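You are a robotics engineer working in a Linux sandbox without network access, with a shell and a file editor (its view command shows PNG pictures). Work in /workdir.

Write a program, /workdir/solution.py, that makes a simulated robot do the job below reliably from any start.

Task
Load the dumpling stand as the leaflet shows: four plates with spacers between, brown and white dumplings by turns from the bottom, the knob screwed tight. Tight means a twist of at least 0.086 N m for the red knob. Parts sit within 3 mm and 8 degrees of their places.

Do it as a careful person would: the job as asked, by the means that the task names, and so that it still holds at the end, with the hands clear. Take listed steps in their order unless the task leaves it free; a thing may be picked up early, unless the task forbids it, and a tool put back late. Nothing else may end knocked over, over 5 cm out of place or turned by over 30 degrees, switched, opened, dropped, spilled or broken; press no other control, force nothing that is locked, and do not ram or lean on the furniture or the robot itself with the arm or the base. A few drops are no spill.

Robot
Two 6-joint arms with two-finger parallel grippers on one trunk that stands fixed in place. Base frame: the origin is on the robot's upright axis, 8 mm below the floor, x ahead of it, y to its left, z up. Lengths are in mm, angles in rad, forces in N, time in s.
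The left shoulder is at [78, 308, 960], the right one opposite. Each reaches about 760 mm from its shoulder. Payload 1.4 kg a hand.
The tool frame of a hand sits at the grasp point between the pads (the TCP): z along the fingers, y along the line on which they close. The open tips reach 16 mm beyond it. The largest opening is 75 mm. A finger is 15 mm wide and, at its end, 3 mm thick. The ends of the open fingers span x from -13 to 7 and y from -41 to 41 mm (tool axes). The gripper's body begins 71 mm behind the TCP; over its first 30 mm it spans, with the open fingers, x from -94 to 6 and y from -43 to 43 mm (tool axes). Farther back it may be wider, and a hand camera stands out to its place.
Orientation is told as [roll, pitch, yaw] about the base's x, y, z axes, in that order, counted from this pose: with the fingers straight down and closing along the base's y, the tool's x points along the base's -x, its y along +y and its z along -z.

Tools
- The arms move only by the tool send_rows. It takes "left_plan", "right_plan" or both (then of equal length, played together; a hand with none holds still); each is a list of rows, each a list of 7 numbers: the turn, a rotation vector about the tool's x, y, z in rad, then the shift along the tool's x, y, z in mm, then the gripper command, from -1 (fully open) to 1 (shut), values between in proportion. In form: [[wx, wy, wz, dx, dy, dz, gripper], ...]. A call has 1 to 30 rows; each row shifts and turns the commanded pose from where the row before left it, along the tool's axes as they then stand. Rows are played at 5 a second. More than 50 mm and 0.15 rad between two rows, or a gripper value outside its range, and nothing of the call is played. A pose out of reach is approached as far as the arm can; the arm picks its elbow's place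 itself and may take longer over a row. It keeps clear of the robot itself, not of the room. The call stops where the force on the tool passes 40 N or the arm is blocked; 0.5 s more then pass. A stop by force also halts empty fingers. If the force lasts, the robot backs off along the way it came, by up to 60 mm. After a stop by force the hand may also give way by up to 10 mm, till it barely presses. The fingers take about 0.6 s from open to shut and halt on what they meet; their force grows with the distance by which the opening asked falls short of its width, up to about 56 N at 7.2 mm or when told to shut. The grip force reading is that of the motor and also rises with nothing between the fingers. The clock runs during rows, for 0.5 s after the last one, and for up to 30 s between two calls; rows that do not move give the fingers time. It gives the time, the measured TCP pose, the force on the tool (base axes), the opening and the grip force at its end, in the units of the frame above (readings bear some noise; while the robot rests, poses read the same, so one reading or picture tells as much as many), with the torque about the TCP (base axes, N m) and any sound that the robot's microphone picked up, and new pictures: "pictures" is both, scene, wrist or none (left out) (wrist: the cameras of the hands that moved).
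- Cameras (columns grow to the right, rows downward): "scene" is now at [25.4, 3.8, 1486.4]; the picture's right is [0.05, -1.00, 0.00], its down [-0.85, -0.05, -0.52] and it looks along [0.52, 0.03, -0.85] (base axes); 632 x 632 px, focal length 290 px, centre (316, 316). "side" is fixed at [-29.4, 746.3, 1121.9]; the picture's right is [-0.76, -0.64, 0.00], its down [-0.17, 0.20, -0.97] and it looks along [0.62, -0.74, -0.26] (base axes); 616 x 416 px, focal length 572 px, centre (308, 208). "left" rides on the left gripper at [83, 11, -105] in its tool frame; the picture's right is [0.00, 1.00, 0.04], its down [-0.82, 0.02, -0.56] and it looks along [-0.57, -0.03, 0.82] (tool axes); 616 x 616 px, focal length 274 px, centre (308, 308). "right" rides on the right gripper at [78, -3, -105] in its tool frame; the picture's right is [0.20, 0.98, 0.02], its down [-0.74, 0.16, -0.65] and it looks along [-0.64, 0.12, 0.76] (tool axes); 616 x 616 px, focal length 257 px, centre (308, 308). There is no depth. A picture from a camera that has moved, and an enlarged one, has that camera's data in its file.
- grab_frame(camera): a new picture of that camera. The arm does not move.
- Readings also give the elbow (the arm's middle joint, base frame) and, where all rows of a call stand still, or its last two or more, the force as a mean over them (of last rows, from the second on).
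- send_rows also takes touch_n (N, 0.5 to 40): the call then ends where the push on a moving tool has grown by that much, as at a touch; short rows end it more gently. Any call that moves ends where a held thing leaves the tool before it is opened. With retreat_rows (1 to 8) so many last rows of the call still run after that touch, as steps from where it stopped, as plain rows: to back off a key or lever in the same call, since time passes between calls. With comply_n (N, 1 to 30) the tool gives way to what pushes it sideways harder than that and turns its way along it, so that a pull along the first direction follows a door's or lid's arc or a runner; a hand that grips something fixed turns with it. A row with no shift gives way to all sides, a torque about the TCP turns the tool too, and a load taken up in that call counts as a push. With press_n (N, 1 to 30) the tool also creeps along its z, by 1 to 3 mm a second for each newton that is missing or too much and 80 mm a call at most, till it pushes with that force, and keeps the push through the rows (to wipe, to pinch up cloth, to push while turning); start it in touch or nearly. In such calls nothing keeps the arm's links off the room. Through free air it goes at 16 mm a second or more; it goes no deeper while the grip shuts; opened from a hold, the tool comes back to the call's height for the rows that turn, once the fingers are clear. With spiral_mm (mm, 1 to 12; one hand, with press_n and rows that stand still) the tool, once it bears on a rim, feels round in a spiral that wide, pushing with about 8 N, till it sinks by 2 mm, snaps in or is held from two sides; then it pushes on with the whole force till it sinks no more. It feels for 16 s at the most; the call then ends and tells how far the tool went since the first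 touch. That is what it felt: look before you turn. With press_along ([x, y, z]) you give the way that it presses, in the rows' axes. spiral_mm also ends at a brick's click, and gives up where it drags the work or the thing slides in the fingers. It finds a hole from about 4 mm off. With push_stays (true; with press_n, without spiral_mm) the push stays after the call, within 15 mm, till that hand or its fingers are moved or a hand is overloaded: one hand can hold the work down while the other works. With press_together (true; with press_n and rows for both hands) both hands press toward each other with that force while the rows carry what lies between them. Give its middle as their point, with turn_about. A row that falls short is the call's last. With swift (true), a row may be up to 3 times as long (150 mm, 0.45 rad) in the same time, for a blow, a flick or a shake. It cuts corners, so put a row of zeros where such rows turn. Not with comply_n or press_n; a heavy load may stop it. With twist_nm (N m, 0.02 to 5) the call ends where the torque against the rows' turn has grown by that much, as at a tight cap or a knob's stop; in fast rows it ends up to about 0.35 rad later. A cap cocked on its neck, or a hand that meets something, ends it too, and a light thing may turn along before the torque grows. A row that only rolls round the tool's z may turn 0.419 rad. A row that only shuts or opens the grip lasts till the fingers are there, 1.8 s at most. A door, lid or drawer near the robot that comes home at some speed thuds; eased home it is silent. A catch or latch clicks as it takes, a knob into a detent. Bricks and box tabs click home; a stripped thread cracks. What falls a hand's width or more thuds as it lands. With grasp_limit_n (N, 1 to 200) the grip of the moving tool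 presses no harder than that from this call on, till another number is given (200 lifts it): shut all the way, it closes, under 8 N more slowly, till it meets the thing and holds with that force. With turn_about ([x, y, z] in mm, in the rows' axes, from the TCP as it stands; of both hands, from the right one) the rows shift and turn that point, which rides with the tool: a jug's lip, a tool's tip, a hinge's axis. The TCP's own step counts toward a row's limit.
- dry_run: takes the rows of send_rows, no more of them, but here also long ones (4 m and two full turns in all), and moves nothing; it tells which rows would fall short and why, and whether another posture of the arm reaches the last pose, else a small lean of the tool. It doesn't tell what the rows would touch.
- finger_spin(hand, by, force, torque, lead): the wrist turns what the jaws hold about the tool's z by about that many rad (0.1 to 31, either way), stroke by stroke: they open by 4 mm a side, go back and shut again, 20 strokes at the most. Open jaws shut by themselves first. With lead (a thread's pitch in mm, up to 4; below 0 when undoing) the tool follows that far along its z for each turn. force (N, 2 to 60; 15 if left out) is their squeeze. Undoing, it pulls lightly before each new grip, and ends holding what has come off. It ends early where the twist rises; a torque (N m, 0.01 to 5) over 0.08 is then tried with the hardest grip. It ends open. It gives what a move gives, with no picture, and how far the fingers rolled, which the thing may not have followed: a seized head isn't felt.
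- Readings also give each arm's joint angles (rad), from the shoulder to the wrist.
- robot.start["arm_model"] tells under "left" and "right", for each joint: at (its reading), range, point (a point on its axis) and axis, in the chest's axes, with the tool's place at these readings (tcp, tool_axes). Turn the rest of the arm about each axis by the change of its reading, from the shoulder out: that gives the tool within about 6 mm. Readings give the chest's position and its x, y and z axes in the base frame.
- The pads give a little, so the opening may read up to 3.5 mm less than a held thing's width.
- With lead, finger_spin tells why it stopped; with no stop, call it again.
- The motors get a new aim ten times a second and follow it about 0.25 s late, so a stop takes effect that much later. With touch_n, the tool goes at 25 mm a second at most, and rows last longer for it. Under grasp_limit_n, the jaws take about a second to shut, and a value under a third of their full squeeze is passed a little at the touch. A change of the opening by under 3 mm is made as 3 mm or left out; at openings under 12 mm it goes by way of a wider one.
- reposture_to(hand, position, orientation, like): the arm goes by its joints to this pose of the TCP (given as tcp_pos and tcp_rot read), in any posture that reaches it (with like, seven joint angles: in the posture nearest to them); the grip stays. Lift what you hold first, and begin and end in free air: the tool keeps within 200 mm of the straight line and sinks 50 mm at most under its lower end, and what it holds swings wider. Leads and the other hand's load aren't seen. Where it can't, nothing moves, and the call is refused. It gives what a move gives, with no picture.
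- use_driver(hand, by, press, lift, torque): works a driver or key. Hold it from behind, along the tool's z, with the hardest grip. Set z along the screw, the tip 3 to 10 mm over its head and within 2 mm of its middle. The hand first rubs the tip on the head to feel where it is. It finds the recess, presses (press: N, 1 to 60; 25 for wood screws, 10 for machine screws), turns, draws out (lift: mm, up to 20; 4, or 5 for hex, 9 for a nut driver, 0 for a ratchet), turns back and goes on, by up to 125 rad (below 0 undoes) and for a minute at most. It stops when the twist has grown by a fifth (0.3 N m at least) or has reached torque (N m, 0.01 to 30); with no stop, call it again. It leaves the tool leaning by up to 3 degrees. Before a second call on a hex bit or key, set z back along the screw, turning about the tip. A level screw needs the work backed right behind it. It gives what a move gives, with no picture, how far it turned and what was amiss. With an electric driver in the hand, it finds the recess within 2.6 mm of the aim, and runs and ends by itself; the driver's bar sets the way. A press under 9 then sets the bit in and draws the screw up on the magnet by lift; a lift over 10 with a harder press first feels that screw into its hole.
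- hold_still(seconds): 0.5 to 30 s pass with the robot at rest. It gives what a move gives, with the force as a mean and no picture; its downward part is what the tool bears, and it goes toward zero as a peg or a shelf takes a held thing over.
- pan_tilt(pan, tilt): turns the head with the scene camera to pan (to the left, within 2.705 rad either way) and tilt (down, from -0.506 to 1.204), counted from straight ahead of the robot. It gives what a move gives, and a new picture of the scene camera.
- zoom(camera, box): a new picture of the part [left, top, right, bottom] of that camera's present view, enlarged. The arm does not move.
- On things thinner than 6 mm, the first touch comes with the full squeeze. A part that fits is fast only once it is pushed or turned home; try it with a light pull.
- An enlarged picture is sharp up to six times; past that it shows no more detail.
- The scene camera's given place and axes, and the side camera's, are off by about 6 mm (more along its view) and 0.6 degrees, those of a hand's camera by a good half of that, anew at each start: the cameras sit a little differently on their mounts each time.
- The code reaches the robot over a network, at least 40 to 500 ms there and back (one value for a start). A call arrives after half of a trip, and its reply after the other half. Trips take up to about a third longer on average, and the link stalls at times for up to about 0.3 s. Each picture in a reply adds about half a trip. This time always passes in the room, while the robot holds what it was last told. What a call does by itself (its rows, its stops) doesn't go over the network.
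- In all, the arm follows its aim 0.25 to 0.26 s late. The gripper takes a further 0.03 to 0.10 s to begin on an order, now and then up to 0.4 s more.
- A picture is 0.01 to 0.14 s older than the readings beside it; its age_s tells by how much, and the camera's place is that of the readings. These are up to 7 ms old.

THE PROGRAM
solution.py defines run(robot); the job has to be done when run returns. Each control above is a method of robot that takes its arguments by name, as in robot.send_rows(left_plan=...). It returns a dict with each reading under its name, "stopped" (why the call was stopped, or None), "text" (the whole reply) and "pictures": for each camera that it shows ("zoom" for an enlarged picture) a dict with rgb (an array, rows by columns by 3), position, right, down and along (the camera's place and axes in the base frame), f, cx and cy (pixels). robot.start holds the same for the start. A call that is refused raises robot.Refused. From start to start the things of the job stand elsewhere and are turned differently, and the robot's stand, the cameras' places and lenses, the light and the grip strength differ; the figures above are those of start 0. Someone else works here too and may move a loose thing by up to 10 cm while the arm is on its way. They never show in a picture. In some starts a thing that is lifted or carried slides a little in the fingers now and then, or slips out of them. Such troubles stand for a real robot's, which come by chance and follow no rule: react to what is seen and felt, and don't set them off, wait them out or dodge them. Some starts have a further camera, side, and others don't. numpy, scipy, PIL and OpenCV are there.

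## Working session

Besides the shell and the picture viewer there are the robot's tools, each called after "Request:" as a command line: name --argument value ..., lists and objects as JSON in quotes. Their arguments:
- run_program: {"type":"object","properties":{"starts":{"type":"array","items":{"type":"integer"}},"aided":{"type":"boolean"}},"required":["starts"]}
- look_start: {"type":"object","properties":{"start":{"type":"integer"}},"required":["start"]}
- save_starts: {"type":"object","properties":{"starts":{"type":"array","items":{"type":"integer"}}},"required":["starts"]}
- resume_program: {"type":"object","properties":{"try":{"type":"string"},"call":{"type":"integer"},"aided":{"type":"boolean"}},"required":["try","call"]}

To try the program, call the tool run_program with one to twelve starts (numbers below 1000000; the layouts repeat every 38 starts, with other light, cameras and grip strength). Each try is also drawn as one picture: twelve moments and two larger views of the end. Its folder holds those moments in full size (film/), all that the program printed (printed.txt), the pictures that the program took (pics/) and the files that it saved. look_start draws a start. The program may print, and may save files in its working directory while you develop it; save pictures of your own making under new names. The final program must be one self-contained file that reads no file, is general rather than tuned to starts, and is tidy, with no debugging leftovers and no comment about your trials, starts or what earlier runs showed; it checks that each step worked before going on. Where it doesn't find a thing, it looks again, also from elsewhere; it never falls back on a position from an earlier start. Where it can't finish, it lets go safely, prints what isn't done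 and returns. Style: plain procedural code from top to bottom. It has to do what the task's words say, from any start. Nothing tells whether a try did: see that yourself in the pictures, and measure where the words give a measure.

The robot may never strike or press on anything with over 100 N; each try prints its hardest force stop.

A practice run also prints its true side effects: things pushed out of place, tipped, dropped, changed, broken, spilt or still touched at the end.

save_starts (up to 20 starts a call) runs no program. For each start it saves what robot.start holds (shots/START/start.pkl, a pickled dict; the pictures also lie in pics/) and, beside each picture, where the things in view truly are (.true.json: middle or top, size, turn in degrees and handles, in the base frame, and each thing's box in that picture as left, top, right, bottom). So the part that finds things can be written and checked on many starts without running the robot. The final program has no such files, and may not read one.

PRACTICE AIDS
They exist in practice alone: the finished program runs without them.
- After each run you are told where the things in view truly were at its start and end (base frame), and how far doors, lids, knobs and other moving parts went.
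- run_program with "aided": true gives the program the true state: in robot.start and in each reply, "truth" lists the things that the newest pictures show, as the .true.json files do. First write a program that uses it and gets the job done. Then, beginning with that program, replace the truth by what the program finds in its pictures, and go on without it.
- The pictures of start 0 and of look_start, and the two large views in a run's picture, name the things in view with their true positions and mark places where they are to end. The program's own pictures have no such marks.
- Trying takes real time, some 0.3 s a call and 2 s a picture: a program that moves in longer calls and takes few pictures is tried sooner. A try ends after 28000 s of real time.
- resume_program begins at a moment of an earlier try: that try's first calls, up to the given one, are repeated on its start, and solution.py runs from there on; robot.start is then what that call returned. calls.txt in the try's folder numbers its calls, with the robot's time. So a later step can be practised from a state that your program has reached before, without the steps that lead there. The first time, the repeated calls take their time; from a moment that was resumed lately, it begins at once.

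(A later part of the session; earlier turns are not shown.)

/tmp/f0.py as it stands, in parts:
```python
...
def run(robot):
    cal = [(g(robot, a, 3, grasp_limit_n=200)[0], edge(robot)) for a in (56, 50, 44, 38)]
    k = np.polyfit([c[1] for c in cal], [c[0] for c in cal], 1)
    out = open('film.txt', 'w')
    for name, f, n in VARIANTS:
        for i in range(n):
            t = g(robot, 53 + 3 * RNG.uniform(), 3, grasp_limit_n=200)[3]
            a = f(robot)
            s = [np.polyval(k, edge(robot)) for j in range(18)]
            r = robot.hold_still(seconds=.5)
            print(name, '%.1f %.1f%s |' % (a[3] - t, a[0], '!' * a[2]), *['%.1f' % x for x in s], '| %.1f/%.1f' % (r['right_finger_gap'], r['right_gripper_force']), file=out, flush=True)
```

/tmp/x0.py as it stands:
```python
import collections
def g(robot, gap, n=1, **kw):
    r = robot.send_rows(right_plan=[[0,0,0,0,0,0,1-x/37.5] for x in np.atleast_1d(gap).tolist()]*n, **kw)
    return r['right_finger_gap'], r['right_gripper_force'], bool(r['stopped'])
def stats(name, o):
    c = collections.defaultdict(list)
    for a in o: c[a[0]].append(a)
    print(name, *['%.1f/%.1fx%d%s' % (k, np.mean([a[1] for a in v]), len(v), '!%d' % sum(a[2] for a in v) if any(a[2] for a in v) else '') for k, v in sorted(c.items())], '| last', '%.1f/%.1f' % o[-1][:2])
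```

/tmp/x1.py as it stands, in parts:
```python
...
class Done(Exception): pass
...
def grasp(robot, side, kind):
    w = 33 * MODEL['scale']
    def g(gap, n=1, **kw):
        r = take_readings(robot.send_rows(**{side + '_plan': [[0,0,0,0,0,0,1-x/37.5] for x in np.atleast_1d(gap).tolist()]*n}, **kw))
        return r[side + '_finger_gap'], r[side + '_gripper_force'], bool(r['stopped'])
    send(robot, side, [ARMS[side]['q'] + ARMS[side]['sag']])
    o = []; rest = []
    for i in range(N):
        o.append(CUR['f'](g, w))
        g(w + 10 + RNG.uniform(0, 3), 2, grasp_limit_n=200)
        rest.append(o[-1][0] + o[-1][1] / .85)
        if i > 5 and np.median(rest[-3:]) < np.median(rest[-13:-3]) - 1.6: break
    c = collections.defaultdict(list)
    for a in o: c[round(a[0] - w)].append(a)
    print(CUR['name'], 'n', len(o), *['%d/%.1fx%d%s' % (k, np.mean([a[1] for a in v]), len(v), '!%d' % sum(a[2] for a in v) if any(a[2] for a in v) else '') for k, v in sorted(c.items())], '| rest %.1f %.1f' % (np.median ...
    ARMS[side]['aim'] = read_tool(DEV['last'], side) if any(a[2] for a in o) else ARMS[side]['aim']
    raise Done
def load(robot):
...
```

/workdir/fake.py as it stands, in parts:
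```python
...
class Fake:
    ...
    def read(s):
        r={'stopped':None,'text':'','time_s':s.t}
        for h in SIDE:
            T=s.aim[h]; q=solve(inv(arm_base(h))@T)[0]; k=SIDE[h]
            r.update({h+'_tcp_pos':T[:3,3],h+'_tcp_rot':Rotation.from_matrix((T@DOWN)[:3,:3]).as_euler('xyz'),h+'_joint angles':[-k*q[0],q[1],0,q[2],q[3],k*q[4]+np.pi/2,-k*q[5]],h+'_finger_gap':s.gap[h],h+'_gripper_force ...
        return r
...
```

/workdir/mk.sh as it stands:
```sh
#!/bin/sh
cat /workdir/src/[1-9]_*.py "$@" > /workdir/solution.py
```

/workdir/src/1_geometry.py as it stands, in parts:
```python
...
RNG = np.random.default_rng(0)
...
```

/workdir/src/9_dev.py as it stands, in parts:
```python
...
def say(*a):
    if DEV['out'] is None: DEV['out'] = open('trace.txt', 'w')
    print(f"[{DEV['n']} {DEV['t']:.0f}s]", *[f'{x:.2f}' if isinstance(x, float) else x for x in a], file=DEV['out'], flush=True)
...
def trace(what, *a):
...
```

```bash
cd /workdir && cat > /tmp/q.py <<'E'
import pickle,sys
log=pickle.load(open(f'runs/{sys.argv[1]}/log.pkl','rb'))
o=[];t=0
def out():
    if len(o)>4: print(*o[:int(sys.argv[2])],'...',*o[int(sys.argv[2]):][-int(sys.argv[3]):],'\n')
for n,k,r in log:
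    if n=='send_rows' and 'grasp_limit_n' in k:
        s='right' if 'right_plan' in k else 'left'
        if k[s+'_plan'][-1][6]>.13 or r[s+'_gripper_force']>.4 or r['stopped']: o.append('%.1f/%.1f%s(%.1f)'%(r[s+'_finger_gap'],r[s+'_gripper_force'],'!'*bool(r['stopped']),r['time_s']-t))
    elif n!='send_rows': out(); o=[]
    t=r.get('time_s',t)
out()
E
python3 /tmp/q.py 027_start11 8 12
```

```text
29.4/1.7(1.9) 30.7/0.5(2.2) 30.4/0.1(1.8) 29.4/0.1(1.9) 29.4/0.0(1.9) 29.4/0.0(2.0) 29.4/0.1(2.0) 29.4/0.1(1.9) ... 29.0/0.1(2.0) 29.0/0.0(1.9) 29.0/0.0(2.0) 29.0/0.1(1.7) 29.0/0.1(2.0) 29.0/0.1(1.9) 29.0/0.0(1.9) 29.0/0.0(1.9) 29.0/0.2(1.9) 29.0/0.1(2.0) 29.0/0.1(1.9) 29.0/0.1(2.0) 

29.4/2.6(1.9) 29.7/1.9(1.9) 29.0/2.5(2.0) 30.4/0.1(2.7) 29.4/0.0(1.9) 29.4/0.0(2.0) 29.4/0.1(1.9) ... 

29.4/2.3(1.9) 29.0/2.8(2.1) 29.4/2.3(1.9) 29.7/2.6(2.0) 29.0/2.7(1.9) 29.7/2.4(1.9) 29.0/2.1(2.0) 29.4/2.4(2.0) ... 29.0/2.7(2.1) 29.7/2.1(2.0) 29.0/2.3(1.9) 29.4/1.7(2.0) 29.4/2.3(2.7) 28.1/3.5(2.2) 29.4/2.6(1.9) 28.7/2.3(2.1) 29.0/2.7(2.0) 29.4/1.8(1.9) 30.4/0.0(2.7) 29.4/0.0(1.9) 

30.4/1.3(1.9) 28.7/1.9!(1.0) 30.0/1.3!(1.4) 30.0/1.3(2.2) 29.4/1.6!(1.0) 29.7/1.3!(1.2) 30.0/1.5!(1.2) 30.0/0.9(2.2) ... 29.4/1.7!(1.2) 29.7/1.5!(1.2) 30.7/1.0(1.9) 31.0/1.8(2.1) 30.4/0.8(2.4) 30.4/1.0(1.9) 29.7/1.6!(1.1) 29.7/1.4!(1.3) 30.0/1.2(2.1) 30.0/0.5!(1.2) 29.0/0.0(2.0) 29.0/0.0(2.0) 

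29.7/2.6!(1.3) 30.0/2.0!(1.3) 29.7/2.3!(1.3) 30.0/2.4!(1.6) 30.0/2.0!(1.4) 29.7/2.4!(1.2) 30.0/2.3!(1.1) 29.7/2.0!(1.1) ... 29.7/2.1!(1.3) 30.0/2.0!(1.2) 29.7/1.8!(1.6) 30.0/2.2!(1.3) 29.7/2.7!(1.2) 30.0/1.7!(1.3) 29.4/2.6!(1.2) 29.4/2.3!(1.2) 30.0/2.1!(1.2) 30.0/1.8!(1.4) 29.7/0.2!(1.2) 29.7/0.3(2.0) 

29.0/2.7(1.9) 29.0/2.2(1.8) 29.4/2.4(2.0) 29.4/2.2(1.7) 28.7/3.5(2.1) 28.7/3.0(1.8) 29.4/2.9(1.9) 29.4/2.5(1.8) ... 29.4/2.7(1.9) 29.4/2.1(1.7) 28.7/3.1(2.2) 28.7/2.9(1.7) 29.0/2.7(2.0) 29.0/2.3(1.7) 29.7/2.2(1.9) 29.7/2.2(1.8) 30.4/0.0(2.0) 26.7/1.1(1.7) 28.7/0.5(1.7) 24.1/3.6(2.0) 
```

```bash
cd /workdir && cat > /tmp/r.py <<'E'
import pickle,sys,glob,re,numpy as np
np.set_printoptions(precision=1,suppress=True,linewidth=200)
A=[]
for d in sorted(glob.glob('runs/017_*'))+['runs/019_start8']:
    log=pickle.load(open(d+'/log.pkl','rb'))
    S=[(int(a),float(b)) for a,b in re.findall(r'\[(\d+) \d+s\] look .* s=([\d.]+)',open(d+'/trace.txt').read())]
    sz=[t['size'] for t in log[0][2]['truth'] if t['name']=='stand foot'][0][2]
    o=[]
    for i,(n,k,r) in enumerate(log):
        if n=='send_rows' and k.get('grasp_limit_n',200)<10:
            s='right' if 'right_plan' in k else 'left'
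            v=[]
            for n2,k2,r2 in log[i:]:
                if k2.get('grasp_limit_n',1)>10: break
                if n2=='send_rows' and abs(r2[s+'_finger_gap']-r[s+'_finger_gap'])<.5: v.append(r2[s+'_finger_gap']+r2[s+'_gripper_force']/.78)
            sc=[b for a,b in S if a<=i][-1]
            if len(v)>3 and r[s+'_gripper_force']<6: o.append(np.mean(v)-34.5*sc)
    print(d[5:],sz,S[-1][1],np.array(o),'%.2f %.2f'%(np.mean(o),np.std(o))); A+=o
print(np.mean(A),np.std(A),np.percentile(A,[1,5,50,95,99]))
E
python3 /tmp/r.py; grep -n "dumpling" src/1_geometry.py
```

```text
017_start0 189.0 0.966 [ 0.3 -1.2 -0.2 -0.7  0.2  0.1 -0.1 -0.2  0.   0.1  0.1 -0.9] -0.21 0.46
017_start1 194.0 0.997 [-0.7  0.3 -0.3 -0.  -0.2 -0.6  0.5  0.6 -1.  -0.1  0.4  0.7] -0.05 0.53
017_start13 190.0 0.971 [-0.5  2.  -0.6  0.6  0.3  1.2  1.  -0.   1.2  1.2  0.9  1.7] 0.76 0.79
017_start15 183.0 0.941 [ 0.3  1.5  0.5  0.3 -0.9 -0.7  0.7  0.4  1.9  0.9  0.5] 0.49 0.77
017_start17 192.0 0.978 [ 0.5  0.4  0.7 -0.5  0.5  1.2  1.2 -0.6 -0.9  0.7  1.5  0.4] 0.43 0.70
017_start18 193.0 0.99 [ 0.1  0.8 -0.6  0.2 -0.2 -0.2 -0.3 -0.3  0.7  0.6  0.3] 0.09 0.44
017_start2 190.0 0.969 [ 0.  -0.1  0.9  0.9  0.6  0.3 -0.4  0.   0.8] 0.35 0.47
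017_start3 189.0 0.967 [ 0.2  0.1 -0.3  0.5 -1.2  0.3  0.3  0.4 -0.5] -0.03 0.51
017_start4 185.0 0.945 [-0.7  0.2 -0.2  0.1 -1.2 -0.3 -0.1  0.2  0.3 -0.1 -1.3  0.3] -0.23 0.53
017_start5 182.0 0.931 [-0.7 -0.8  0.2  0.4  1.  -1.1 -0.6  0.9  0.8 -0.5  2.   0.4] 0.17 0.88
017_start6 183.0 0.94 [-1.2 -0.2 -1.   0.3  0.7  0. ] -0.22 0.67
017_start9 189.0 0.966 [-0.2  0.9 -0.1  0.4  0.  -0.3 -0.5 -0.3 -0.   0.7  0.2  0.5] 0.11 0.40
019_start8 192.0 0.977 [ 0.3  0.7  1.1  1.2 -0.8 -0.2  1.4 -0.1  0.9  0.5  0.2  0.9 -0.5] 0.42 0.65
0.17597876301372925 0.6885026950166134 [-1.2 -1.   0.2  1.2  1.9]
1:"""Loads the dumpling stand: plate, three dumplings and spacer, tier by tier, then screws the knob on.
151:HEIGHT = {'stand': ROD_TOP, 'plate': 24, 'spacer': 22, 'knob': 42.2, 'dumpling': 36.6}
152:RADIUS = {'stand': 56.5, 'plate': 69, 'spacer': 9, 'knob': 15.5, 'dumpling': 18}
153:MIDDLE = {'stand': 6, 'plate': 11, 'spacer': 11, 'knob': 23, 'dumpling': 14}
154:ROUGHNESS = {'stand': .15, 'plate': .2, 'spacer': .15, 'knob': .45, 'dumpling': .55}
169:    'dumpling': [((0, 0, 0), BUN)],
202:    'dumpling': [solid(rings([(13, 0), (18, 7), (17.5, 17), (1, 36.6)]))],
209:    'dumpling': rings(BUN[1:-1]),
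```

```bash
cd /workdir && cat /tmp/x0.py > /tmp/x1.py; cat >> /tmp/x1.py <<'E'
def run(robot):
    for d in (1.7, 1.9, 2.2, 3, 4.4):
        a, b, c = [], [], []
        for i in range(40):
            a.append(g(robot, [48, 46.1], 1, grasp_limit_n=200))
            b.append(g(robot, 45 - d, 2, grasp_limit_n=1))
            c.append(g(robot, 45 - d, 1))
        print(d); stats(' a', a); stats(' b', b); stats(' c', c)
E
./mk.sh /tmp/x1.py
```

```text
(no output)
```

Request:
resume_program --try "019_start11" --call 72

```text
start 11: the program ran to its end; ended at 925 s after 600 calls; force stops 0; side effects: none; picture: runs/028_start11/film.png
truly, at the start (base frame, mm): stand foot middle [539.0, -97.0, 836.0], turned -98.0 degrees; steamer plate middle [543.0, 88.0, 754.0], turned 48.0 degrees; brown dumpling middle [479.0, -413.0, 765.0], turned -31.0 degrees; brown dumpling middle [418.0, -396.0, 765.0], turned -117.0 degrees; brown dumpling middle [356.0, -407.0, 765.0], turned 65.0 degrees; black spacer middle [380.0, -20.0, 753.0], turned 141.0 degrees; steamer plate middle [548.0, 253.0, 754.0], turned -119.0 degrees; white dumpling middle [513.0, -299.0, 765.0], turned 121.0 degrees; white dumpling middle [443.0, -295.0, 765.0], turned 36.0 degrees; white dumpling middle [363.0, -272.0, 765.0], turned 89.0 degrees; black spacer middle [370.0, -67.0, 753.0], turned 131.0 degrees; steamer plate middle [395.0, 99.0, 754.0], turned 104.0 degrees; brown dumpling middle [494.0, -369.0, 765.0], turned -155.0 degrees; brown dumpling middle [439.0, -349.0, 765.0], turned -138.0 degrees; brown dumpling middle [384.0, -335.0, 765.0], turned 64.0 degrees; black spacer middle [372.0, -120.0, 753.0], turned -107.0 degrees
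truly, at the end (base frame, mm): stand foot middle [539.0, -97.0, 836.0], turned -98.0 degrees; steamer plate middle [543.0, 88.0, 754.0], turned 48.0 degrees; brown dumpling middle [479.0, -413.0, 765.0], turned -31.0 degrees; brown dumpling middle [418.0, -396.0, 765.0], turned -117.0 degrees; brown dumpling middle [356.0, -407.0, 765.0], turned 65.0 degrees; black spacer middle [380.0, -20.0, 753.0], turned 141.0 degrees; steamer plate middle [548.0, 253.0, 754.0], turned -119.0 degrees; white dumpling middle [513.0, -299.0, 765.0], turned 121.0 degrees; white dumpling middle [443.0, -295.0, 765.0], turned 36.0 degrees; white dumpling middle [363.0, -272.0, 765.0], turned 89.0 degrees; black spacer middle [370.0, -67.0, 753.0], turned 131.0 degrees; steamer plate middle [539.0, -97.0, 771.0], turned 116.0 degrees; brown dumpling middle [494.0, -369.0, 765.0], turned -155.0 degrees; brown dumpling middle [439.0, -349.0, 765.0], turned -138.0 degrees; brown dumpling middle [384.0, -335.0, 765.0], turned 64.0 degrees; black spacer middle [372.0, -120.0, 753.0], turned -107.0 degrees
1.7
 a 44.9/0.0x40 | last 44.9/0.0
 b 40.9/0.1x3 41.9/0.1x36 43.9/0.0x1 | last 41.9/0.0
 c 40.9/0.1x3 41.9/0.1x37 | last 41.9/0.0
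1.9
 a 44.9/0.1x8 47.9/0.1x32 | last 47.9/0.0
 b 40.9/0.1x10 41.9/0.1x30 | last 41.9/0.1
 c 40.9/0.0x10 41.9/0.1x30 | last 41.9/0.1
2.2
 a 47.5/0.1x25 47.9/0.1x15 | last 47.5/0.1
 b 40.6/0.1x6 40.9/0.1x6 41.6/0.0x19 41.9/0.1x9 | last 41.6/0.0
 c 40.6/0.0x3 40.9/0.0x5 41.2/0.0x1 41.6/0.0x19 41.9/0.1x9 43.6/0.1x2 43.9/0.1x1 | last 41.6/0.0
3
 a 47.5/0.1x40 | last 47.5/0.1
 b 40.6/0.1x9 41.6/0.0x31 | last 40.6/0.0
 c 40.6/0.0x9 41.6/0.1x31 | last 40.6/0.0
4.4
 a 45.5/0.0x31 47.5/0.1x9 | last 45.5/0.1
 b 38.3/0.0x3 38.6/0.1x8 39.3/0.1x28 40.6/0.0x1 | last 39.3/0.0
 c 38.3/0.1x3 38.6/0.1x5 39.3/0.1x28 40.6/0.1x2 41.2/0.1x1 41.6/0.1x1 | last 39.3/0.1
```

```bash
cd /workdir && cat /tmp/h.py > /tmp/x1.py; cat >> /tmp/x1.py <<'E'
N = 70
def pinch(g, w):
    start = 36.9 / 33 * w + RNG.normal(-.3, .5)
    for k in range(5):
        a = g([start + 5] * 2 + [start] * 2, grasp_limit_n=200)
        b = g(a[0] - 1.9, 3, grasp_limit_n=1)
        c = g(a[0] - 1.9, 1)
        squash = (b[1] + c[1]) / 2 / .78
        say('try', k, '%.1f' % start, a, b, c)
        if squash > 1.7: break
        start = c[0] + squash + 1
    d = g(0, 6, grasp_limit_n=1)
    say('end', d)
    return d
VARIANTS = {'P%d' % i: pinch for i in range(6)}
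E
./mk.sh /tmp/x1.py
```

```text
(no output)
```

Request:
resume_program --try "019_start11" --call 63

```text
start 11: the program ran to its end; ended at 1703 s after 1015 calls; force stops 0; side effects: stand dumpling broken; stand dumpling broken; stand dumpling broken; stand dumpling broken; stand dumpling broken; stand dumpling broken; picture: runs/029_start11/film.png
truly, at the start (base frame, mm): stand foot middle [539.0, -97.0, 836.0], turned -98.0 degrees; steamer plate middle [543.0, 88.0, 754.0], turned 48.0 degrees; brown dumpling middle [479.0, -413.0, 765.0], turned -31.0 degrees; brown dumpling middle [418.0, -396.0, 765.0], turned -117.0 degrees; brown dumpling middle [356.0, -407.0, 765.0], turned 65.0 degrees; black spacer middle [380.0, -20.0, 753.0], turned 141.0 degrees; steamer plate middle [548.0, 253.0, 754.0], turned -119.0 degrees; white dumpling middle [513.0, -299.0, 765.0], turned 121.0 degrees; white dumpling middle [443.0, -295.0, 765.0], turned 36.0 degrees; white dumpling middle [363.0, -272.0, 765.0], turned 89.0 degrees; black spacer middle [370.0, -67.0, 753.0], turned 131.0 degrees; steamer plate middle [395.0, 99.0, 754.0], turned 104.0 degrees; brown dumpling middle [494.0, -369.0, 765.0], turned -155.0 degrees; brown dumpling middle [439.0, -349.0, 765.0], turned -138.0 degrees; brown dumpling middle [384.0, -335.0, 765.0], turned 64.0 degrees; black spacer middle [372.0, -120.0, 753.0], turned -107.0 degrees
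truly, at the end (base frame, mm): stand foot middle [539.0, -97.0, 836.0], turned -98.0 degrees; steamer plate middle [543.0, 88.0, 754.0], turned 48.0 degrees; brown dumpling middle [480.0, -413.0, 765.0], turned -31.0 degrees; brown dumpling middle [420.0, -396.0, 765.0], turned -113.0 degrees; brown dumpling middle [356.0, -407.0, 765.0], turned 65.0 degrees; black spacer middle [380.0, -20.0, 753.0], turned 141.0 degrees; steamer plate middle [548.0, 253.0, 754.0], turned -119.0 degrees; white dumpling middle [513.0, -299.0, 765.0], turned 121.0 degrees; white dumpling middle [445.0, -296.0, 765.0], turned 42.0 degrees; white dumpling middle [364.0, -272.0, 765.0], turned 89.0 degrees; black spacer middle [370.0, -67.0, 753.0], turned 131.0 degrees; steamer plate middle [539.0, -97.0, 771.0], turned 116.0 degrees; brown dumpling middle [494.0, -368.0, 765.0], turned -155.0 degrees; brown dumpling middle [444.0, -348.0, 765.0], turned -146.0 degrees; brown dumpling middle [383.0, -335.0, 765.0], turned 69.0 degrees; black spacer middle [372.0, -120.0, 753.0], turned -107.0 degrees
P0 n 22 -7/2.0x2 -5/1.3x10 -4/1.1x7 -3/1.1x3 | rest -2.9 -3.8
P1 n 7 -6/2.0x2 -4/2.4x1 -3/1.6x1 -2/1.1x1 -1/1.3x1 0/1.5x1 | rest 0.7 -1.0
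P2 n 9 -9/2.0x1 -8/0.8x1 -7/1.8x3 -6/0.9x2 -2/0.4x1 -1/2.0x1 | rest -1.8 -4.9
P3 n 20 -10/4.4x1 -7/1.1x1 -6/4.4x2 -5/2.3x4 -4/1.6x6 -3/1.2x4 -2/0.3x2 | rest -1.1 -2.0
P4 n 7 -7/0.9x2 -6/5.0x1 -5/1.9x1 -4/1.0x2 -1/2.2x1 | rest -0.6 -3.8
P5 n 9 -6/0.5x1 -4/1.8x1 -2/1.9x2 -1/1.4x4 0/0.7x1 | rest 0.9 0.4
```

```bash
cd /workdir && grep -E "try|end|PLAN" runs/029_start11/trace.txt | sed 's/, False//g; s/, True/!/g' | awk '/PLAN/{n=0} {n++; if(n<=16) print}' | cut -c1-90
```

```text
[63 139s] PLAN 35.03 wh12 [ 472. -231.  761.] right [ 9. 45.] [ 493. -374.  860.] 0.00
[73 156s] try 0 33.7 (34.0, 0.0) (30.4, 0.7) (30.4, 1.3)
[75 159s] TEXT send_rows ['stopped in row 3 (right hand): the held thing left the tool; th
[76 160s] try 1 32.7 (32.3, 0.2) (30.4, 0.0!) (30.4, 0.0)
[79 165s] try 2 31.4 (31.4, 0.1) (28.7, 0.7) (28.4, 0.6)
[82 169s] try 3 30.2 (30.7, 0.1) (27.7, 1.2) (27.7, 0.6)
[85 172s] try 4 29.9 (29.7, 0.0) (27.1, 1.2) (27.1, 0.8)
[86 174s] end (27.1, 1.1)
[90 179s] try 0 35.1 (35.0, 0.1) (32.0, 0.0) (32.0, 0.1)
[93 184s] try 1 33.1 (33.0, 0.0) (30.0, 0.0) (30.0, 0.0)
[96 188s] try 2 31.0 (31.0, 0.1) (27.1, 1.5) (27.4, 1.3)
[97 190s] end (27.4, 0.9)
[101 196s] try 0 34.6 (34.3, 0.0) (33.3, 0.1) (30.4, 0.0)
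[104 201s] try 1 31.5 (31.4, 0.1) (27.7, 0.8) (27.7, 0.6)
[107 205s] try 2 29.6 (29.7, 0.2) (26.1, 1.1) (26.1, 1.9)
[108 207s] end (26.1, 1.2)
[356 579s] PLAN 33.17 br7 [ 417. -401.  760.] right [34. 45.] [ 493. -374.  860.] 0.00
[368 598s] try 0 33.9 (34.0, 0.0) (30.4, 1.8) (30.4, 1.8)
[369 600s] end (30.4, 1.3)
[373 606s] try 0 34.5 (34.6, 0.1) (31.0, 1.6) (31.0, 1.1)
[374 608s] end (31.0, 1.5)
[378 613s] try 0 34.3 (34.0, 0.1) (31.0, 1.5) (31.0, 0.9)
[381 617s] try 1 33.5 (33.3, 0.9) (33.3, 0.6) (33.3, 0.0)
[384 622s] try 2 34.7 (34.3, 0.0) (32.0, 0.0) (32.0, 0.0)
[387 626s] try 3 33.0 (33.0, 0.1) (30.4, 0.6) (30.4, 0.6)
[390 630s] try 4 32.2 (32.3, 0.0) (29.4, 0.4) (29.4, 1.0)
[391 632s] end (29.4, 1.1)
[395 637s] try 0 34.9 (35.3, 0.0) (32.3, 0.1) (32.3, 0.1)
[398 641s] try 1 33.4 (33.3, 0.1) (30.4, 0.5) (30.4, 0.8)
[401 645s] try 2 32.2 (32.3, 0.1) (28.7, 1.8) (28.7, 1.6)
[402 647s] end (28.7, 1.6)
[406 652s] try 0 34.6 (34.6, 0.1) (31.7, 0.1) (31.7, 0.1)
[447 718s] PLAN 33.52 wh13 [ 393. -205.  761.] right [-4. 40.] [ 493. -374.  860.] 0.00
[459 736s] try 0 33.9 (34.0, 0.2) (32.3, 0.5) (32.3, 0.5)
[462 740s] try 1 33.9 (34.3, 0.1) (31.4, 1.1) (31.4, 1.2)
[465 745s] try 2 33.9 (33.7, 0.3) (30.0, 2.6) (30.0, 1.4)
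[466 747s] end (30.0, 2.0)
[470 753s] try 0 33.8 (34.3, 0.3) (33.0, 0.0) (33.0, 0.1)
[473 758s] try 1 34.1 (34.0, 0.1) (30.0, 0.1) (31.7, 0.0)
[476 764s] try 2 32.8 (33.0, 0.1) (29.0, 0.3) (29.4, 0.9)
[479 768s] try 3 31.2 (31.4, 0.0) (28.4, 1.0) (28.4, 1.0)
[482 772s] try 4 30.7 (30.4, 0.6) (29.0, 1.2) (29.0, 0.7)
[483 774s] end (29.0, 0.4)
[487 779s] try 0 35.4 (35.0, 0.0) (32.0, 0.0) (32.0, 0.1)
[490 783s] try 1 33.1 (33.0, 0.0) (30.0, 0.5) (30.0, 0.8)
[493 787s] try 2 31.8 (32.0, 0.1) (29.0, 0.1) (29.0, 1.1)
[496 791s] try 3 30.8 (31.0, 0.0) (28.4, 1.0) (28.4, 0.7)
[498 795s] TEXT send_rows ['stopped in row 3 (right hand): the held thing left the tool; t
[581 927s] PLAN 33.58 br9 [ 438. -355.  760.] right [32. 40.] [ 493. -374.  860.] 0.00
[591 944s] try 0 34.9 (34.6, 0.1) (33.0, 0.0) (33.0, 0.1)
[594 949s] try 1 34.1 (34.0, 0.0) (30.4, 1.2) (30.4, 0.4)
[597 953s] try 2 32.4 (32.3, 0.1) (29.4, 0.2) (29.4, 0.6)
[600 958s] try 3 30.9 (30.7, 0.1) (29.0, 1.1) (29.0, 1.4)
[603 963s] try 4 31.6 (32.0, 0.1) (28.1, 1.7) (28.4, 0.8)
[604 965s] end (28.4, 1.5)
[608 970s] try 0 34.8 (34.6, 0.1) (31.4, 0.1) (31.4, 0.2)
[611 974s] try 1 32.6 (32.3, 0.1) (29.7, 0.8) (29.7, 0.9)
[614 979s] try 2 31.8 (31.7, 0.0) (30.0, 0.4) (30.0, 0.4)
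[617 983s] try 3 31.5 (31.0, 0.1) (27.7, 2.0) (27.7, 2.6)
[618 985s] end (27.7, 2.2)
[622 990s] try 0 35.2 (35.6, 0.1) (32.7, 0.0) (32.7, 0.0)
[625 995s] try 1 33.7 (33.7, 0.1) (30.0, 0.3) (30.4, 2.2)
[628 999s] try 2 33.0 (33.0, 0.0) (30.4, 0.7) (30.4, 0.9)
[631 1003s] try 3 32.4 (32.3, 0.1) (29.4, 0.9) (29.4, 0.7)
[861 1357s] PLAN 33.47 br10 [ 383. -340.  760.] right [-27.  45.] [ 493. -374.  860.] 0.00
[873 1376s] try 0 35.0 (35.0, 0.0) (32.3, 0.6) (32.3, 0.3)
[876 1386s] try 1 33.9 (34.3, 0.3) (30.7, 1.2) (30.7, 2.0)
[877 1388s] end (30.7, 2.2)
[881 1393s] try 0 33.6 (33.7, 0.0) (32.3, 0.9) (32.3, 0.3)
[884 1397s] try 1 34.1 (34.3, 0.1) (32.7, 0.1) (32.7, 0.1)
[887 1403s] try 2 33.8 (33.7, 0.2) (32.3, 3.6) (29.7, 1.0)
[888 1405s] end (24.8, 5.0)
[892 1411s] try 0 35.0 (35.0, 0.1) (31.0, 0.0) (31.0, 0.1)
[895 1415s] try 1 32.1 (32.0, 0.1) (29.0, 0.6) (29.0, 0.6)
[898 1420s] try 2 30.8 (31.0, 0.1) (27.4, 1.7) (27.7, 1.3)
[899 1422s] end (27.7, 1.6)
[903 1427s] try 0 34.8 (34.6, 0.0) (31.7, 0.1) (31.7, 0.1)
[906 1432s] try 1 32.8 (32.7, 0.0) (31.7, 0.0) (29.0, 0.3)
[909 1436s] try 2 30.2 (30.0, 0.2) (26.4, 1.9) (26.4, 2.3)
[910 1438s] end (26.4, 1.9)
[964 1525s] PLAN 34.57 wh14 [ 442. -301.  760.] right [-30.  40.] [ 493. -374.  860.] 0.00
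[976 1545s] try 0 34.1 (34.0, 0.0) (30.4, 1.4) (30.4, 1.2)
[979 1550s] try 1 33.1 (33.7, 0.1) (30.0, 2.2) (30.0, 1.8)
[980 1552s] end (30.0, 1.7)
[984 1557s] try 0 34.0 (34.0, 0.0) (31.4, 1.1) (31.4, 1.5)
[987 1561s] try 1 34.1 (34.3, 0.0) (31.4, 0.8) (31.4, 0.9)
[989 1564s] TEXT send_rows ['stopped in row 3 (right hand): the held thing left the tool; 
[990 1565s] try 2 33.5 (33.7, 0.7) (31.7, 0.8!) (31.7, 1.2)
[993 1569s] try 3 34.0 (33.7, 0.1) (32.0, 0.1) (32.0, 0.7)
[996 1573s] TEXT send_rows ['stopped in row 1 (right hand): the held thing left the tool; 
[996 1573s] try 4 33.5 (33.3, 0.7) (33.3, 0.7) (31.4, 1.1!)
[997 1575s] end (31.4, 0.7)
[1001 1580s] try 0 34.5 (34.6, 0.0) (31.7, 0.6) (31.7, 0.9)
[1004 1585s] try 1 33.7 (33.7, 0.0) (32.3, 0.3) (32.3, 0.0)
[1007 1590s] try 2 33.5 (33.3, 0.4) (30.0, 2.0) (30.0, 2.0)
[1008 1592s] end (30.0, 1.8)
```

```bash
cd /workdir && sed -i 's/if i > 5 and np.median.*/if o[-1][0] < w - 6.5: break/' /tmp/h.py && cat /tmp/h.py > /tmp/x1.py; cat >> /tmp/x1.py <<'E'
N = 100
VARIANTS = {'S%d' % i: (lambda g, w: g(0, 14, grasp_limit_n=1)) for i in range(9)}
E
./mk.sh /tmp/x1.py
```

```text
(no output)
```

Request:
resume_program --try "019_start11" --call 63

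```text
start 11: the program ran to its end; ended at 2750 s after 958 calls; force stops 0; side effects: stand dumpling broken; stand dumpling broken; stand dumpling broken; stand dumpling broken; stand dumpling broken; stand dumpling broken; picture: runs/030_start11/film.png
truly, at the start (base frame, mm): stand foot middle [539.0, -97.0, 836.0], turned -98.0 degrees; steamer plate middle [543.0, 88.0, 754.0], turned 48.0 degrees; brown dumpling middle [479.0, -413.0, 765.0], turned -31.0 degrees; brown dumpling middle [418.0, -396.0, 765.0], turned -117.0 degrees; brown dumpling middle [356.0, -407.0, 765.0], turned 65.0 degrees; black spacer middle [380.0, -20.0, 753.0], turned 141.0 degrees; steamer plate middle [548.0, 253.0, 754.0], turned -119.0 degrees; white dumpling middle [513.0, -299.0, 765.0], turned 121.0 degrees; white dumpling middle [443.0, -295.0, 765.0], turned 36.0 degrees; white dumpling middle [363.0, -272.0, 765.0], turned 89.0 degrees; black spacer middle [370.0, -67.0, 753.0], turned 131.0 degrees; steamer plate middle [395.0, 99.0, 754.0], turned 104.0 degrees; brown dumpling middle [494.0, -369.0, 765.0], turned -155.0 degrees; brown dumpling middle [439.0, -349.0, 765.0], turned -138.0 degrees; brown dumpling middle [384.0, -335.0, 765.0], turned 64.0 degrees; black spacer middle [372.0, -120.0, 753.0], turned -107.0 degrees
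truly, at the end (base frame, mm): stand foot middle [539.0, -97.0, 836.0], turned -98.0 degrees; steamer plate middle [543.0, 88.0, 754.0], turned 48.0 degrees; brown dumpling middle [481.0, -412.0, 765.0], turned -34.0 degrees; brown dumpling middle [420.0, -396.0, 765.0], turned -119.0 degrees; brown dumpling middle [358.0, -407.0, 765.0], turned 65.0 degrees; black spacer middle [380.0, -20.0, 753.0], turned 141.0 degrees; steamer plate middle [548.0, 253.0, 754.0], turned -119.0 degrees; white dumpling middle [514.0, -299.0, 765.0], turned 120.0 degrees; white dumpling middle [426.0, -236.0, 765.0], turned 39.0 degrees; white dumpling middle [364.0, -272.0, 765.0], turned 89.0 degrees; black spacer middle [370.0, -67.0, 753.0], turned 131.0 degrees; steamer plate middle [539.0, -97.0, 771.0], turned 116.0 degrees; brown dumpling middle [495.0, -369.0, 765.0], turned -155.0 degrees; brown dumpling middle [448.0, -344.0, 765.0], turned -147.0 degrees; brown dumpling middle [384.0, -335.0, 765.0], turned 65.0 degrees; black spacer middle [372.0, -120.0, 753.0], turned -107.0 degrees
S0 n 21 -11/4.0x1 -5/4.8x1 -4/4.2x2 -3/2.5x11 -1/1.3x5 0/0.4x1 | rest 0.7 0.6
S1 n 69 -9/5.6x1 -6/4.2x8 -5/2.6x1 -4/2.3x5 -3/2.1x10 -2/0.8x12 -1/2.0x6 0/1.2x12 1/0.8x14 | rest 1.9 -1.3
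S2 n 30 -8/5.5x1 -6/5.1x1 -4/2.5x2 -3/2.5x3 -2/1.4x1 -1/0.9x11 0/0.8x9 1/0.8x2 | rest 0.1 -0.2
S3 n 82 -9/5.4x1 -6/4.6x1 -5/3.4x5 -4/3.7x12 -3/2.9x9 -2/1.8x19 -1/1.1x14 0/1.0x17 1/0.8x4 | rest 1.8 -0.7
S4 n 20 -7/4.7x1 -5/4.8x3 -3/2.6x5 -2/1.3x1 -1/0.8x8 0/0.5x2 | rest 0.3 -0.0
S5 n 80 -7/5.6x1 -4/4.3x4 -3/3.4x5 -2/2.5x22 -1/1.7x8 0/1.1x28 1/0.8x12 | rest 1.3 1.2
S6 n 100 -4/3.4x21 -3/3.0x7 -2/1.8x7 -1/1.0x33 0/0.7x24 1/0.6x8 | rest 1.4 0.6
S7 n 31 -8/16.5x1 -3/3.7x2 -2/2.5x9 -1/1.9x9 0/1.1x2 1/0.7x8 | rest 1.2 1.8
S8 n 2 -7/5.9x1 -3/2.6x1 | rest 0.2 0.2
```

```bash
cd /workdir && cat > /tmp/p.py <<'E'
import pickle,sys,numpy as np,cv2
log=pickle.load(open(f'runs/{sys.argv[1]}/log.pkl','rb'))
S=[];o=[];g=0;t=0
for n,k,r in log+[('x',{},{})]:
    if n=='send_rows':
        s='right' if 'right_plan' in k else 'left'
        if k.get('grasp_limit_n')==1: o.append((g,r[s+'_finger_gap'],r[s+'_gripper_force'],r['time_s']-t))
        g=37.5*(1-k[s+'_plan'][-1][6]); g=r[s+'_finger_gap']; t=r['time_s']
    elif o: S.append(np.array(o)); o=[]
im=np.full((990,1200,3),255,np.uint8)
for i,o in enumerate(S):
    x0,y0=(i%3)*400+30,(i//3)*330+10
    for y in range(20,35,2):
        cv2.line(im,(x0,y0+(34-y)*22),(x0+330,y0+(34-y)*22),(200,200,200)); cv2.putText(im,str(y),(x0-28,y0+(34-y)*22+4),0,.4,0)
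    for j,(a,b,f,dt) in enumerate(o):
        p=(int(x0+((a-41)%3+np.random.uniform(-.1,.1))*100+10),int(y0+(34-b+np.random.uniform(-.1,.1))*22))
        cv2.circle(im,p,3,(int(255*j/len(o)),0,int(255-255*j/len(o))),-1)
    print(i,o[-1].round(1),np.median(o[:,3]).round(1))
cv2.imwrite('pics/m.png',im)
E
python3 /tmp/p.py 030_start11
```

```text
0 [44.2 19.8  4.   4.9] 4.3
1 [41.6 21.8  5.6  4.3] 4.3
2 [42.2 23.4  5.5  4.3] 4.3
3 [42.9 21.8  5.4  4.3] 4.2
4 [43.9 24.1  4.7  4.3] 4.3
5 [41.2 24.4  5.6  4.1] 4.2
6 [42.9 31.   0.5  4.2] 4.3
7 [41.6 22.8 16.5  4.5] 4.1
8 [43.6 24.4  5.9  4.8] 4.5
```

View /workdir/pics/m.png

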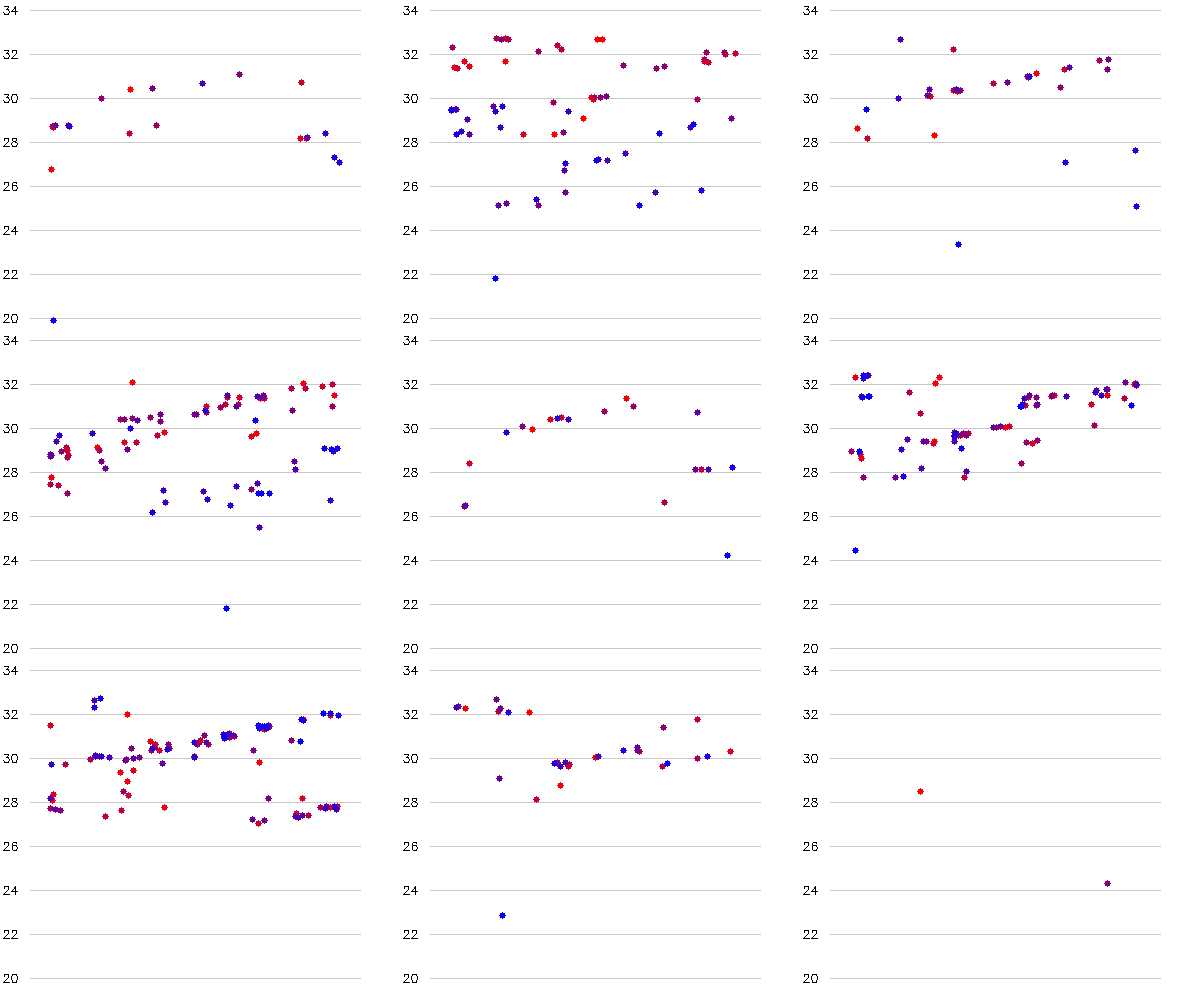

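```bash
cd /workdir && python3 - <<'E'
s=open('/tmp/h.py').read()
s=s.replace("g(w + 10 + RNG.uniform(0, 3), 2, grasp_limit_n=200)","ph = ph if i and o[-1][1] > 2.7 else RNG.uniform(0, 3)\n        g(w + 10 + ph, 2, grasp_limit_n=200)")
s=s.replace("if o[-1][0] < w - 6.5: break","if o[-1][0] < w - 8 or i > 4 and np.median(rest[-3:]) < np.median(rest[-13:-3]) - 1.5: break")
open('/tmp/h.py','w').write(s)
E
cat /tmp/h.py > /tmp/x1.py; cat >> /tmp/x1.py <<'E'
N = 60
VARIANTS = {'%s %d' % (d, i): (lambda g, w, d=d: g(w - d, 12, grasp_limit_n=1)) for i in range(4) for d in (5, 6.5)}
E
./mk.sh /tmp/x1.py
```

```text
(no output)
```

Request:
resume_program --try "019_start11" --call 63

```text
start 11: the program ran to its end; ended at 1518 s after 547 calls; force stops 0; side effects: stand dumpling broken; picture: runs/031_start11/film.png
truly, at the start (base frame, mm): stand foot middle [539.0, -97.0, 836.0], turned -98.0 degrees; steamer plate middle [543.0, 88.0, 754.0], turned 48.0 degrees; brown dumpling middle [479.0, -413.0, 765.0], turned -31.0 degrees; brown dumpling middle [418.0, -396.0, 765.0], turned -117.0 degrees; brown dumpling middle [356.0, -407.0, 765.0], turned 65.0 degrees; black spacer middle [380.0, -20.0, 753.0], turned 141.0 degrees; steamer plate middle [548.0, 253.0, 754.0], turned -119.0 degrees; white dumpling middle [513.0, -299.0, 765.0], turned 121.0 degrees; white dumpling middle [443.0, -295.0, 765.0], turned 36.0 degrees; white dumpling middle [363.0, -272.0, 765.0], turned 89.0 degrees; black spacer middle [370.0, -67.0, 753.0], turned 131.0 degrees; steamer plate middle [395.0, 99.0, 754.0], turned 104.0 degrees; brown dumpling middle [494.0, -369.0, 765.0], turned -155.0 degrees; brown dumpling middle [439.0, -349.0, 765.0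], turned -138.0 degrees; brown dumpling middle [384.0, -335.0, 765.0], turned 64.0 degrees; black spacer middle [372.0, -120.0, 753.0], turned -107.0 degrees
truly, at the end (base frame, mm): stand foot middle [539.0, -97.0, 836.0], turned -98.0 degrees; steamer plate middle [543.0, 88.0, 754.0], turned 48.0 degrees; brown dumpling middle [480.0, -413.0, 765.0], turned -31.0 degrees; brown dumpling middle [419.0, -397.0, 765.0], turned -118.0 degrees; brown dumpling middle [371.0, -381.0, 765.0], turned 65.0 degrees; black spacer middle [380.0, -20.0, 753.0], turned 141.0 degrees; steamer plate middle [548.0, 253.0, 754.0], turned -119.0 degrees; white dumpling middle [513.0, -299.0, 765.0], turned 121.0 degrees; white dumpling middle [443.0, -295.0, 765.0], turned 36.0 degrees; white dumpling middle [364.0, -272.0, 765.0], turned 89.0 degrees; black spacer middle [370.0, -67.0, 753.0], turned 131.0 degrees; steamer plate middle [539.0, -97.0, 771.0], turned 116.0 degrees; brown dumpling middle [495.0, -369.0, 765.0], turned -155.0 degrees; brown dumpling middle [439.0, -349.0, 765.0], turned -138.0 degrees; brown dumpling middle [388.0, -337.0, 765.0], turned 66.0 degrees; black spacer middle [372.0, -120.0, 753.0], turned -107.0 degrees
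5 0 n 60 -6/6.0x1!1 -5/4.3x1 -4/3.7x4 -3/2.3x22 -2/2.0x1 -1/1.1x15 0/0.7x14 1/0.8x2 | rest 0.4 -0.0
6.5 0 n 60 -4/2.8x1 -3/2.9x10 -2/1.2x1 -1/1.1x21 0/1.0x14 1/1.0x13 | rest 0.1 1.4
5 1 n 13 -6/6.4x1!1 -3/3.4x4 -2/1.7x4 -1/0.8x2 0/0.7x1 1/0.7x1 | rest 1.2 -0.1
6.5 1 n 53 -6/3.9x8!1 -5/3.9x4 -4/3.0x9 -3/2.3x3 -2/1.4x15 -1/1.1x9 0/0.6x1 1/0.7x4 | rest 0.3 -1.6
5 2 n 60 -4/4.0x6!1 -3/3.7x6 -2/2.2x11 -1/1.4x4 0/1.1x22 1/0.8x11 | rest 1.2 0.4
RuntimeError: the dumpling is not where it was
```

```bash
cd /workdir && sed -i 's/t = g(robot, 53 + 3 \* RNG.uniform(), 3/t = g(robot, 52.2 + .6 * RNG.uniform(), 3/; s/range(18)/range(24)/' /tmp/f0.py; cat /tmp/f0.py > /tmp/x1.py; cat >> /tmp/x1.py <<'E'
VARIANTS = [('sh1', lambda r: g(r, 0, 1, True, grasp_limit_n=1), 16), ('L1', lambda r: g(r, 31, 1, True, grasp_limit_n=1), 10), ('free', lambda r: g(r, 31, 1, True, grasp_limit_n=200), 6)]
E
./mk.sh /tmp/x1.py
```

```text
(no output)
```

Request:
resume_program --try "019_start18" --call 111

```text
start 18: the program ran to its end; ended at 394 s after 872 calls; force stops 0; side effects: stand dumpling broken; picture: runs/032_start18/film.png
truly, at the start (base frame, mm): stand foot middle [604.0, -78.0, 852.0], turned -176.0 degrees; steamer plate middle [627.0, 82.0, 767.0], turned 83.0 degrees; brown dumpling middle [447.0, -222.0, 778.0], turned 144.0 degrees; brown dumpling middle [495.0, -213.0, 778.0], turned -31.0 degrees; brown dumpling middle [566.0, -217.0, 778.0], turned -164.0 degrees; black spacer middle [456.0, -9.0, 766.0], turned 34.0 degrees; steamer plate middle [646.0, 251.0, 767.0], turned -147.0 degrees; white dumpling middle [457.0, -341.0, 778.0], turned 67.0 degrees; white dumpling middle [520.0, -331.0, 778.0], turned 11.0 degrees; white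 dumpling middle [569.0, -331.0, 778.0], turned -67.0 degrees; black spacer middle [469.0, -78.0, 766.0], turned -165.0 degrees; steamer plate middle [469.0, 109.0, 767.0], turned 124.0 degrees; brown dumpling middle [423.0, -279.0, 778.0], turned 100.0 degrees; brown dumpling middle [497.0, -276.0, 778.0], turned -137.0 degrees; brown dumpling middle [572.0, -279.0, 778.0], turned -158.0 degrees; black spacer middle [470.0, -117.0, 766.0], turned 158.0 degrees
truly, at the end (base frame, mm): stand foot middle [589.0, -64.0, 852.0], turned -170.0 degrees; steamer plate middle [627.0, 82.0, 767.0], turned 83.0 degrees; brown dumpling middle [447.0, -222.0, 778.0], turned 144.0 degrees; brown dumpling middle [495.0, -213.0, 778.0], turned -31.0 degrees; brown dumpling middle [566.0, -217.0, 778.0], turned -164.0 degrees; black spacer middle [456.0, -9.0, 766.0], turned 34.0 degrees; steamer plate middle [646.0, 251.0, 767.0], turned -147.0 degrees; white dumpling middle [457.0, -341.0, 778.0], turned 67.0 degrees; white dumpling middle [520.0, -331.0, 778.0], turned 11.0 degrees; white dumpling middle [569.0, -331.0, 778.0], turned -67.0 degrees; black spacer middle [469.0, -78.0, 766.0], turned -165.0 degrees; steamer plate middle [589.0, -64.0, 785.0], turned 114.0 degrees; brown dumpling middle [423.0, -279.0, 778.0], turned 100.0 degrees; brown dumpling middle [498.0, -275.0, 778.0], turned -137.0 degrees; brown dumpling middle [572.0, -279.0, 778.0], turned -158.0 degrees; black spacer middle [470.0, -117.0, 766.0], turned 158.0 degrees
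```

```bash
cd /workdir && cat > fl.py <<'E'
import sys
for l in open(f'runs/{sys.argv[1]}/film.txt'):
    a,b,c=l.split('|'); v=[float(x) for x in b.split()]; o=[]
    for x in v:
        if x>38.5: continue
        if o and abs(x-o[-1][0])<.25: o[-1][1]+=1
        else: o.append([x,1])
    print(a.split()[0],a.split()[-1],*['%.1f'%x+('x%d'%n if n>1 else '') for x,n in o],c.strip())
E
python3 fl.py 032_start18
```

```text
sh1 44.0 38.1x2 35.3x4 33.5 32.4 31.8x2 31.5x5 31.8x7 31.4/2.3
sh1 36.4 36.5 34.5x2 33.9x21 33.6/0.9
sh1 43.7 37.7 36.2 35.0x4 33.9 32.6 31.8 31.3x12 31.1/3.0
sh1 35.0 35.0 34.7x2 34.4x4 32.8 31.6 31.1x15 30.8/2.8
sh1 37.8 36.1 35.2x4 34.1 32.8 31.9 31.6x16 31.4/2.9
sh1 40.3 37.3x2 34.9 34.5x5 32.8x2 30.8 30.3 30.0x10 30.0/3.9
sh1 44.0 37.9x2 35.2x3 32.4 31.7x16 31.4/1.8
sh1 37.5 37.1 34.9x4 34.6x2 33.3 32.6 33.2 30.9 30.3x3 30.0x10 29.7/4.4
sh1 44.0 38.3 37.9 35.2x5 33.6 32.4 31.8 31.5x12 31.4/3.0
sh1 43.4 37.4x2 35.1 34.8x5 34.5x4 33.8x10 33.6/0.6
sh1 36.7 35.0 34.5 34.0x5 33.7x17 33.6/0.8
sh1 35.0 34.8 34.4 34.1x22 33.9/0.8
sh1 37.0 36.9 34.3x23 33.9/0.9
sh1 35.0 34.9 34.4x19 32.9x3 30.9 29.7/4.7
sh1 43.1 37.8x2 35.2x2 34.8x2 33.7 32.4 31.7 31.4x13 31.1/2.9
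sh1 37.2 35.1x2 34.6x3 34.3x3 32.5x3 30.5 30.0x4 29.7x8 29.4/4.6
L1 43.4 37.6x2 35.1x2 34.8x4 33.5 32.2 33.5 32.7 30.8 27.8 31.0x7 30.8/0.3
L1 35.0 34.9x2 32.1 31.6 30.4 29.7x3 29.4x16 29.1/2.0
L1 37.2 37.2 34.4 32.9 31.7x3 31.4x18 31.1/0.0
L1 33.3 33.4 31.4 30.8x9 30.5x13 30.5/1.0
L1 37.5 37.5 34.6x2 31.8x3 31.3 28.3 25.2 24.1 31.3x14 31.1/0.2
L1 43.1 37.3x2 34.4x2 31.4x19 31.1/0.1
L1 37.2 37.2 34.4x2 31.4x21 31.1/0.3
L1 36.1 35.6 33.4 32.7 31.1 30.7x20 30.2/0.2
L1 42.3 36.8 36.4 33.4x2 31.0 30.7x16 30.5/0.5
L1 34.4 34.7 33.4 31.6x22 31.4/0.1
free 31.4 31.6x24 31.4/0.0
free 31.4 31.6x24 31.4/0.0
free 31.4 31.6x24 31.4/0.0
free 31.4 31.6x24 31.4/0.0
free 31.4 31.7x24 31.4/0.2
free 31.4 31.7x24 31.4/0.2
```

```bash
cd /workdir; sed -i 's/t = g(robot, 52.2 + .6 \* RNG.uniform(), 3/t = g(robot, 50.3 + 3 * i \/ n, 3/' /tmp/f0.py; cat /tmp/f0.py > /tmp/x1.py; cat >> /tmp/x1.py <<'E'
VARIANTS = [('sh2.2', lambda r: g(r, 0, 1, True, grasp_limit_n=2.2), 15), ('sh3', lambda r: g(r, 0, 1, True, grasp_limit_n=3), 15), ('sh4', lambda r: g(r, 0, 1, True, grasp_limit_n=4), 8)]
E
./mk.sh /tmp/x1.py
```

```text
(no output)
```

Request:
resume_program --try "019_start18" --call 111

```text
start 18: the program ran to its end; ended at 433 s after 1034 calls; force stops 0; side effects: stand dumpling broken; stand dumpling is still touched; picture: runs/033_start18/film.png
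truly, at the start (base frame, mm): stand foot middle [604.0, -78.0, 852.0], turned -176.0 degrees; steamer plate middle [627.0, 82.0, 767.0], turned 83.0 degrees; brown dumpling middle [447.0, -222.0, 778.0], turned 144.0 degrees; brown dumpling middle [495.0, -213.0, 778.0], turned -31.0 degrees; brown dumpling middle [566.0, -217.0, 778.0], turned -164.0 degrees; black spacer middle [456.0, -9.0, 766.0], turned 34.0 degrees; steamer plate middle [646.0, 251.0, 767.0], turned -147.0 degrees; white dumpling middle [457.0, -341.0, 778.0], turned 67.0 degrees; white dumpling middle [520.0, -331.0, 778.0], turned 11.0 degrees; white dumpling middle [569.0, -331.0, 778.0], turned -67.0 degrees; black spacer middle [469.0, -78.0, 766.0], turned -165.0 degrees; steamer plate middle [469.0, 109.0, 767.0], turned 124.0 degrees; brown dumpling middle [423.0, -279.0, 778.0], turned 100.0 degrees; brown dumpling middle [497.0, -276.0, 778.0], turned -137.0 degrees; brown dumpling middle [572.0, -279.0, 778.0], turned -158.0 degrees; black spacer middle [470.0, -117.0, 766.0], turned 158.0 degrees
truly, at the end (base frame, mm): stand foot middle [589.0, -64.0, 852.0], turned -170.0 degrees; steamer plate middle [627.0, 82.0, 767.0], turned 83.0 degrees; brown dumpling middle [447.0, -222.0, 778.0], turned 144.0 degrees; brown dumpling middle [495.0, -213.0, 778.0], turned -31.0 degrees; brown dumpling middle [566.0, -217.0, 778.0], turned -164.0 degrees; black spacer middle [456.0, -9.0, 766.0], turned 34.0 degrees; steamer plate middle [646.0, 251.0, 767.0], turned -147.0 degrees; white dumpling middle [457.0, -341.0, 778.0], turned 67.0 degrees; white dumpling middle [520.0, -331.0, 778.0], turned 11.0 degrees; white dumpling middle [569.0, -331.0, 778.0], turned -67.0 degrees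; black spacer middle [469.0, -78.0, 766.0], turned -165.0 degrees; steamer plate middle [589.0, -64.0, 785.0], turned 114.0 degrees; brown dumpling middle [423.0, -279.0, 778.0], turned 100.0 degrees; brown dumpling middle [498.0, -275.0, 778.0], turned -137.0 degrees; brown dumpling middle [572.0, -279.0, 778.0], turned -158.0 degrees; black spacer middle [470.0, -117.0, 766.0], turned 158.0 degrees
```

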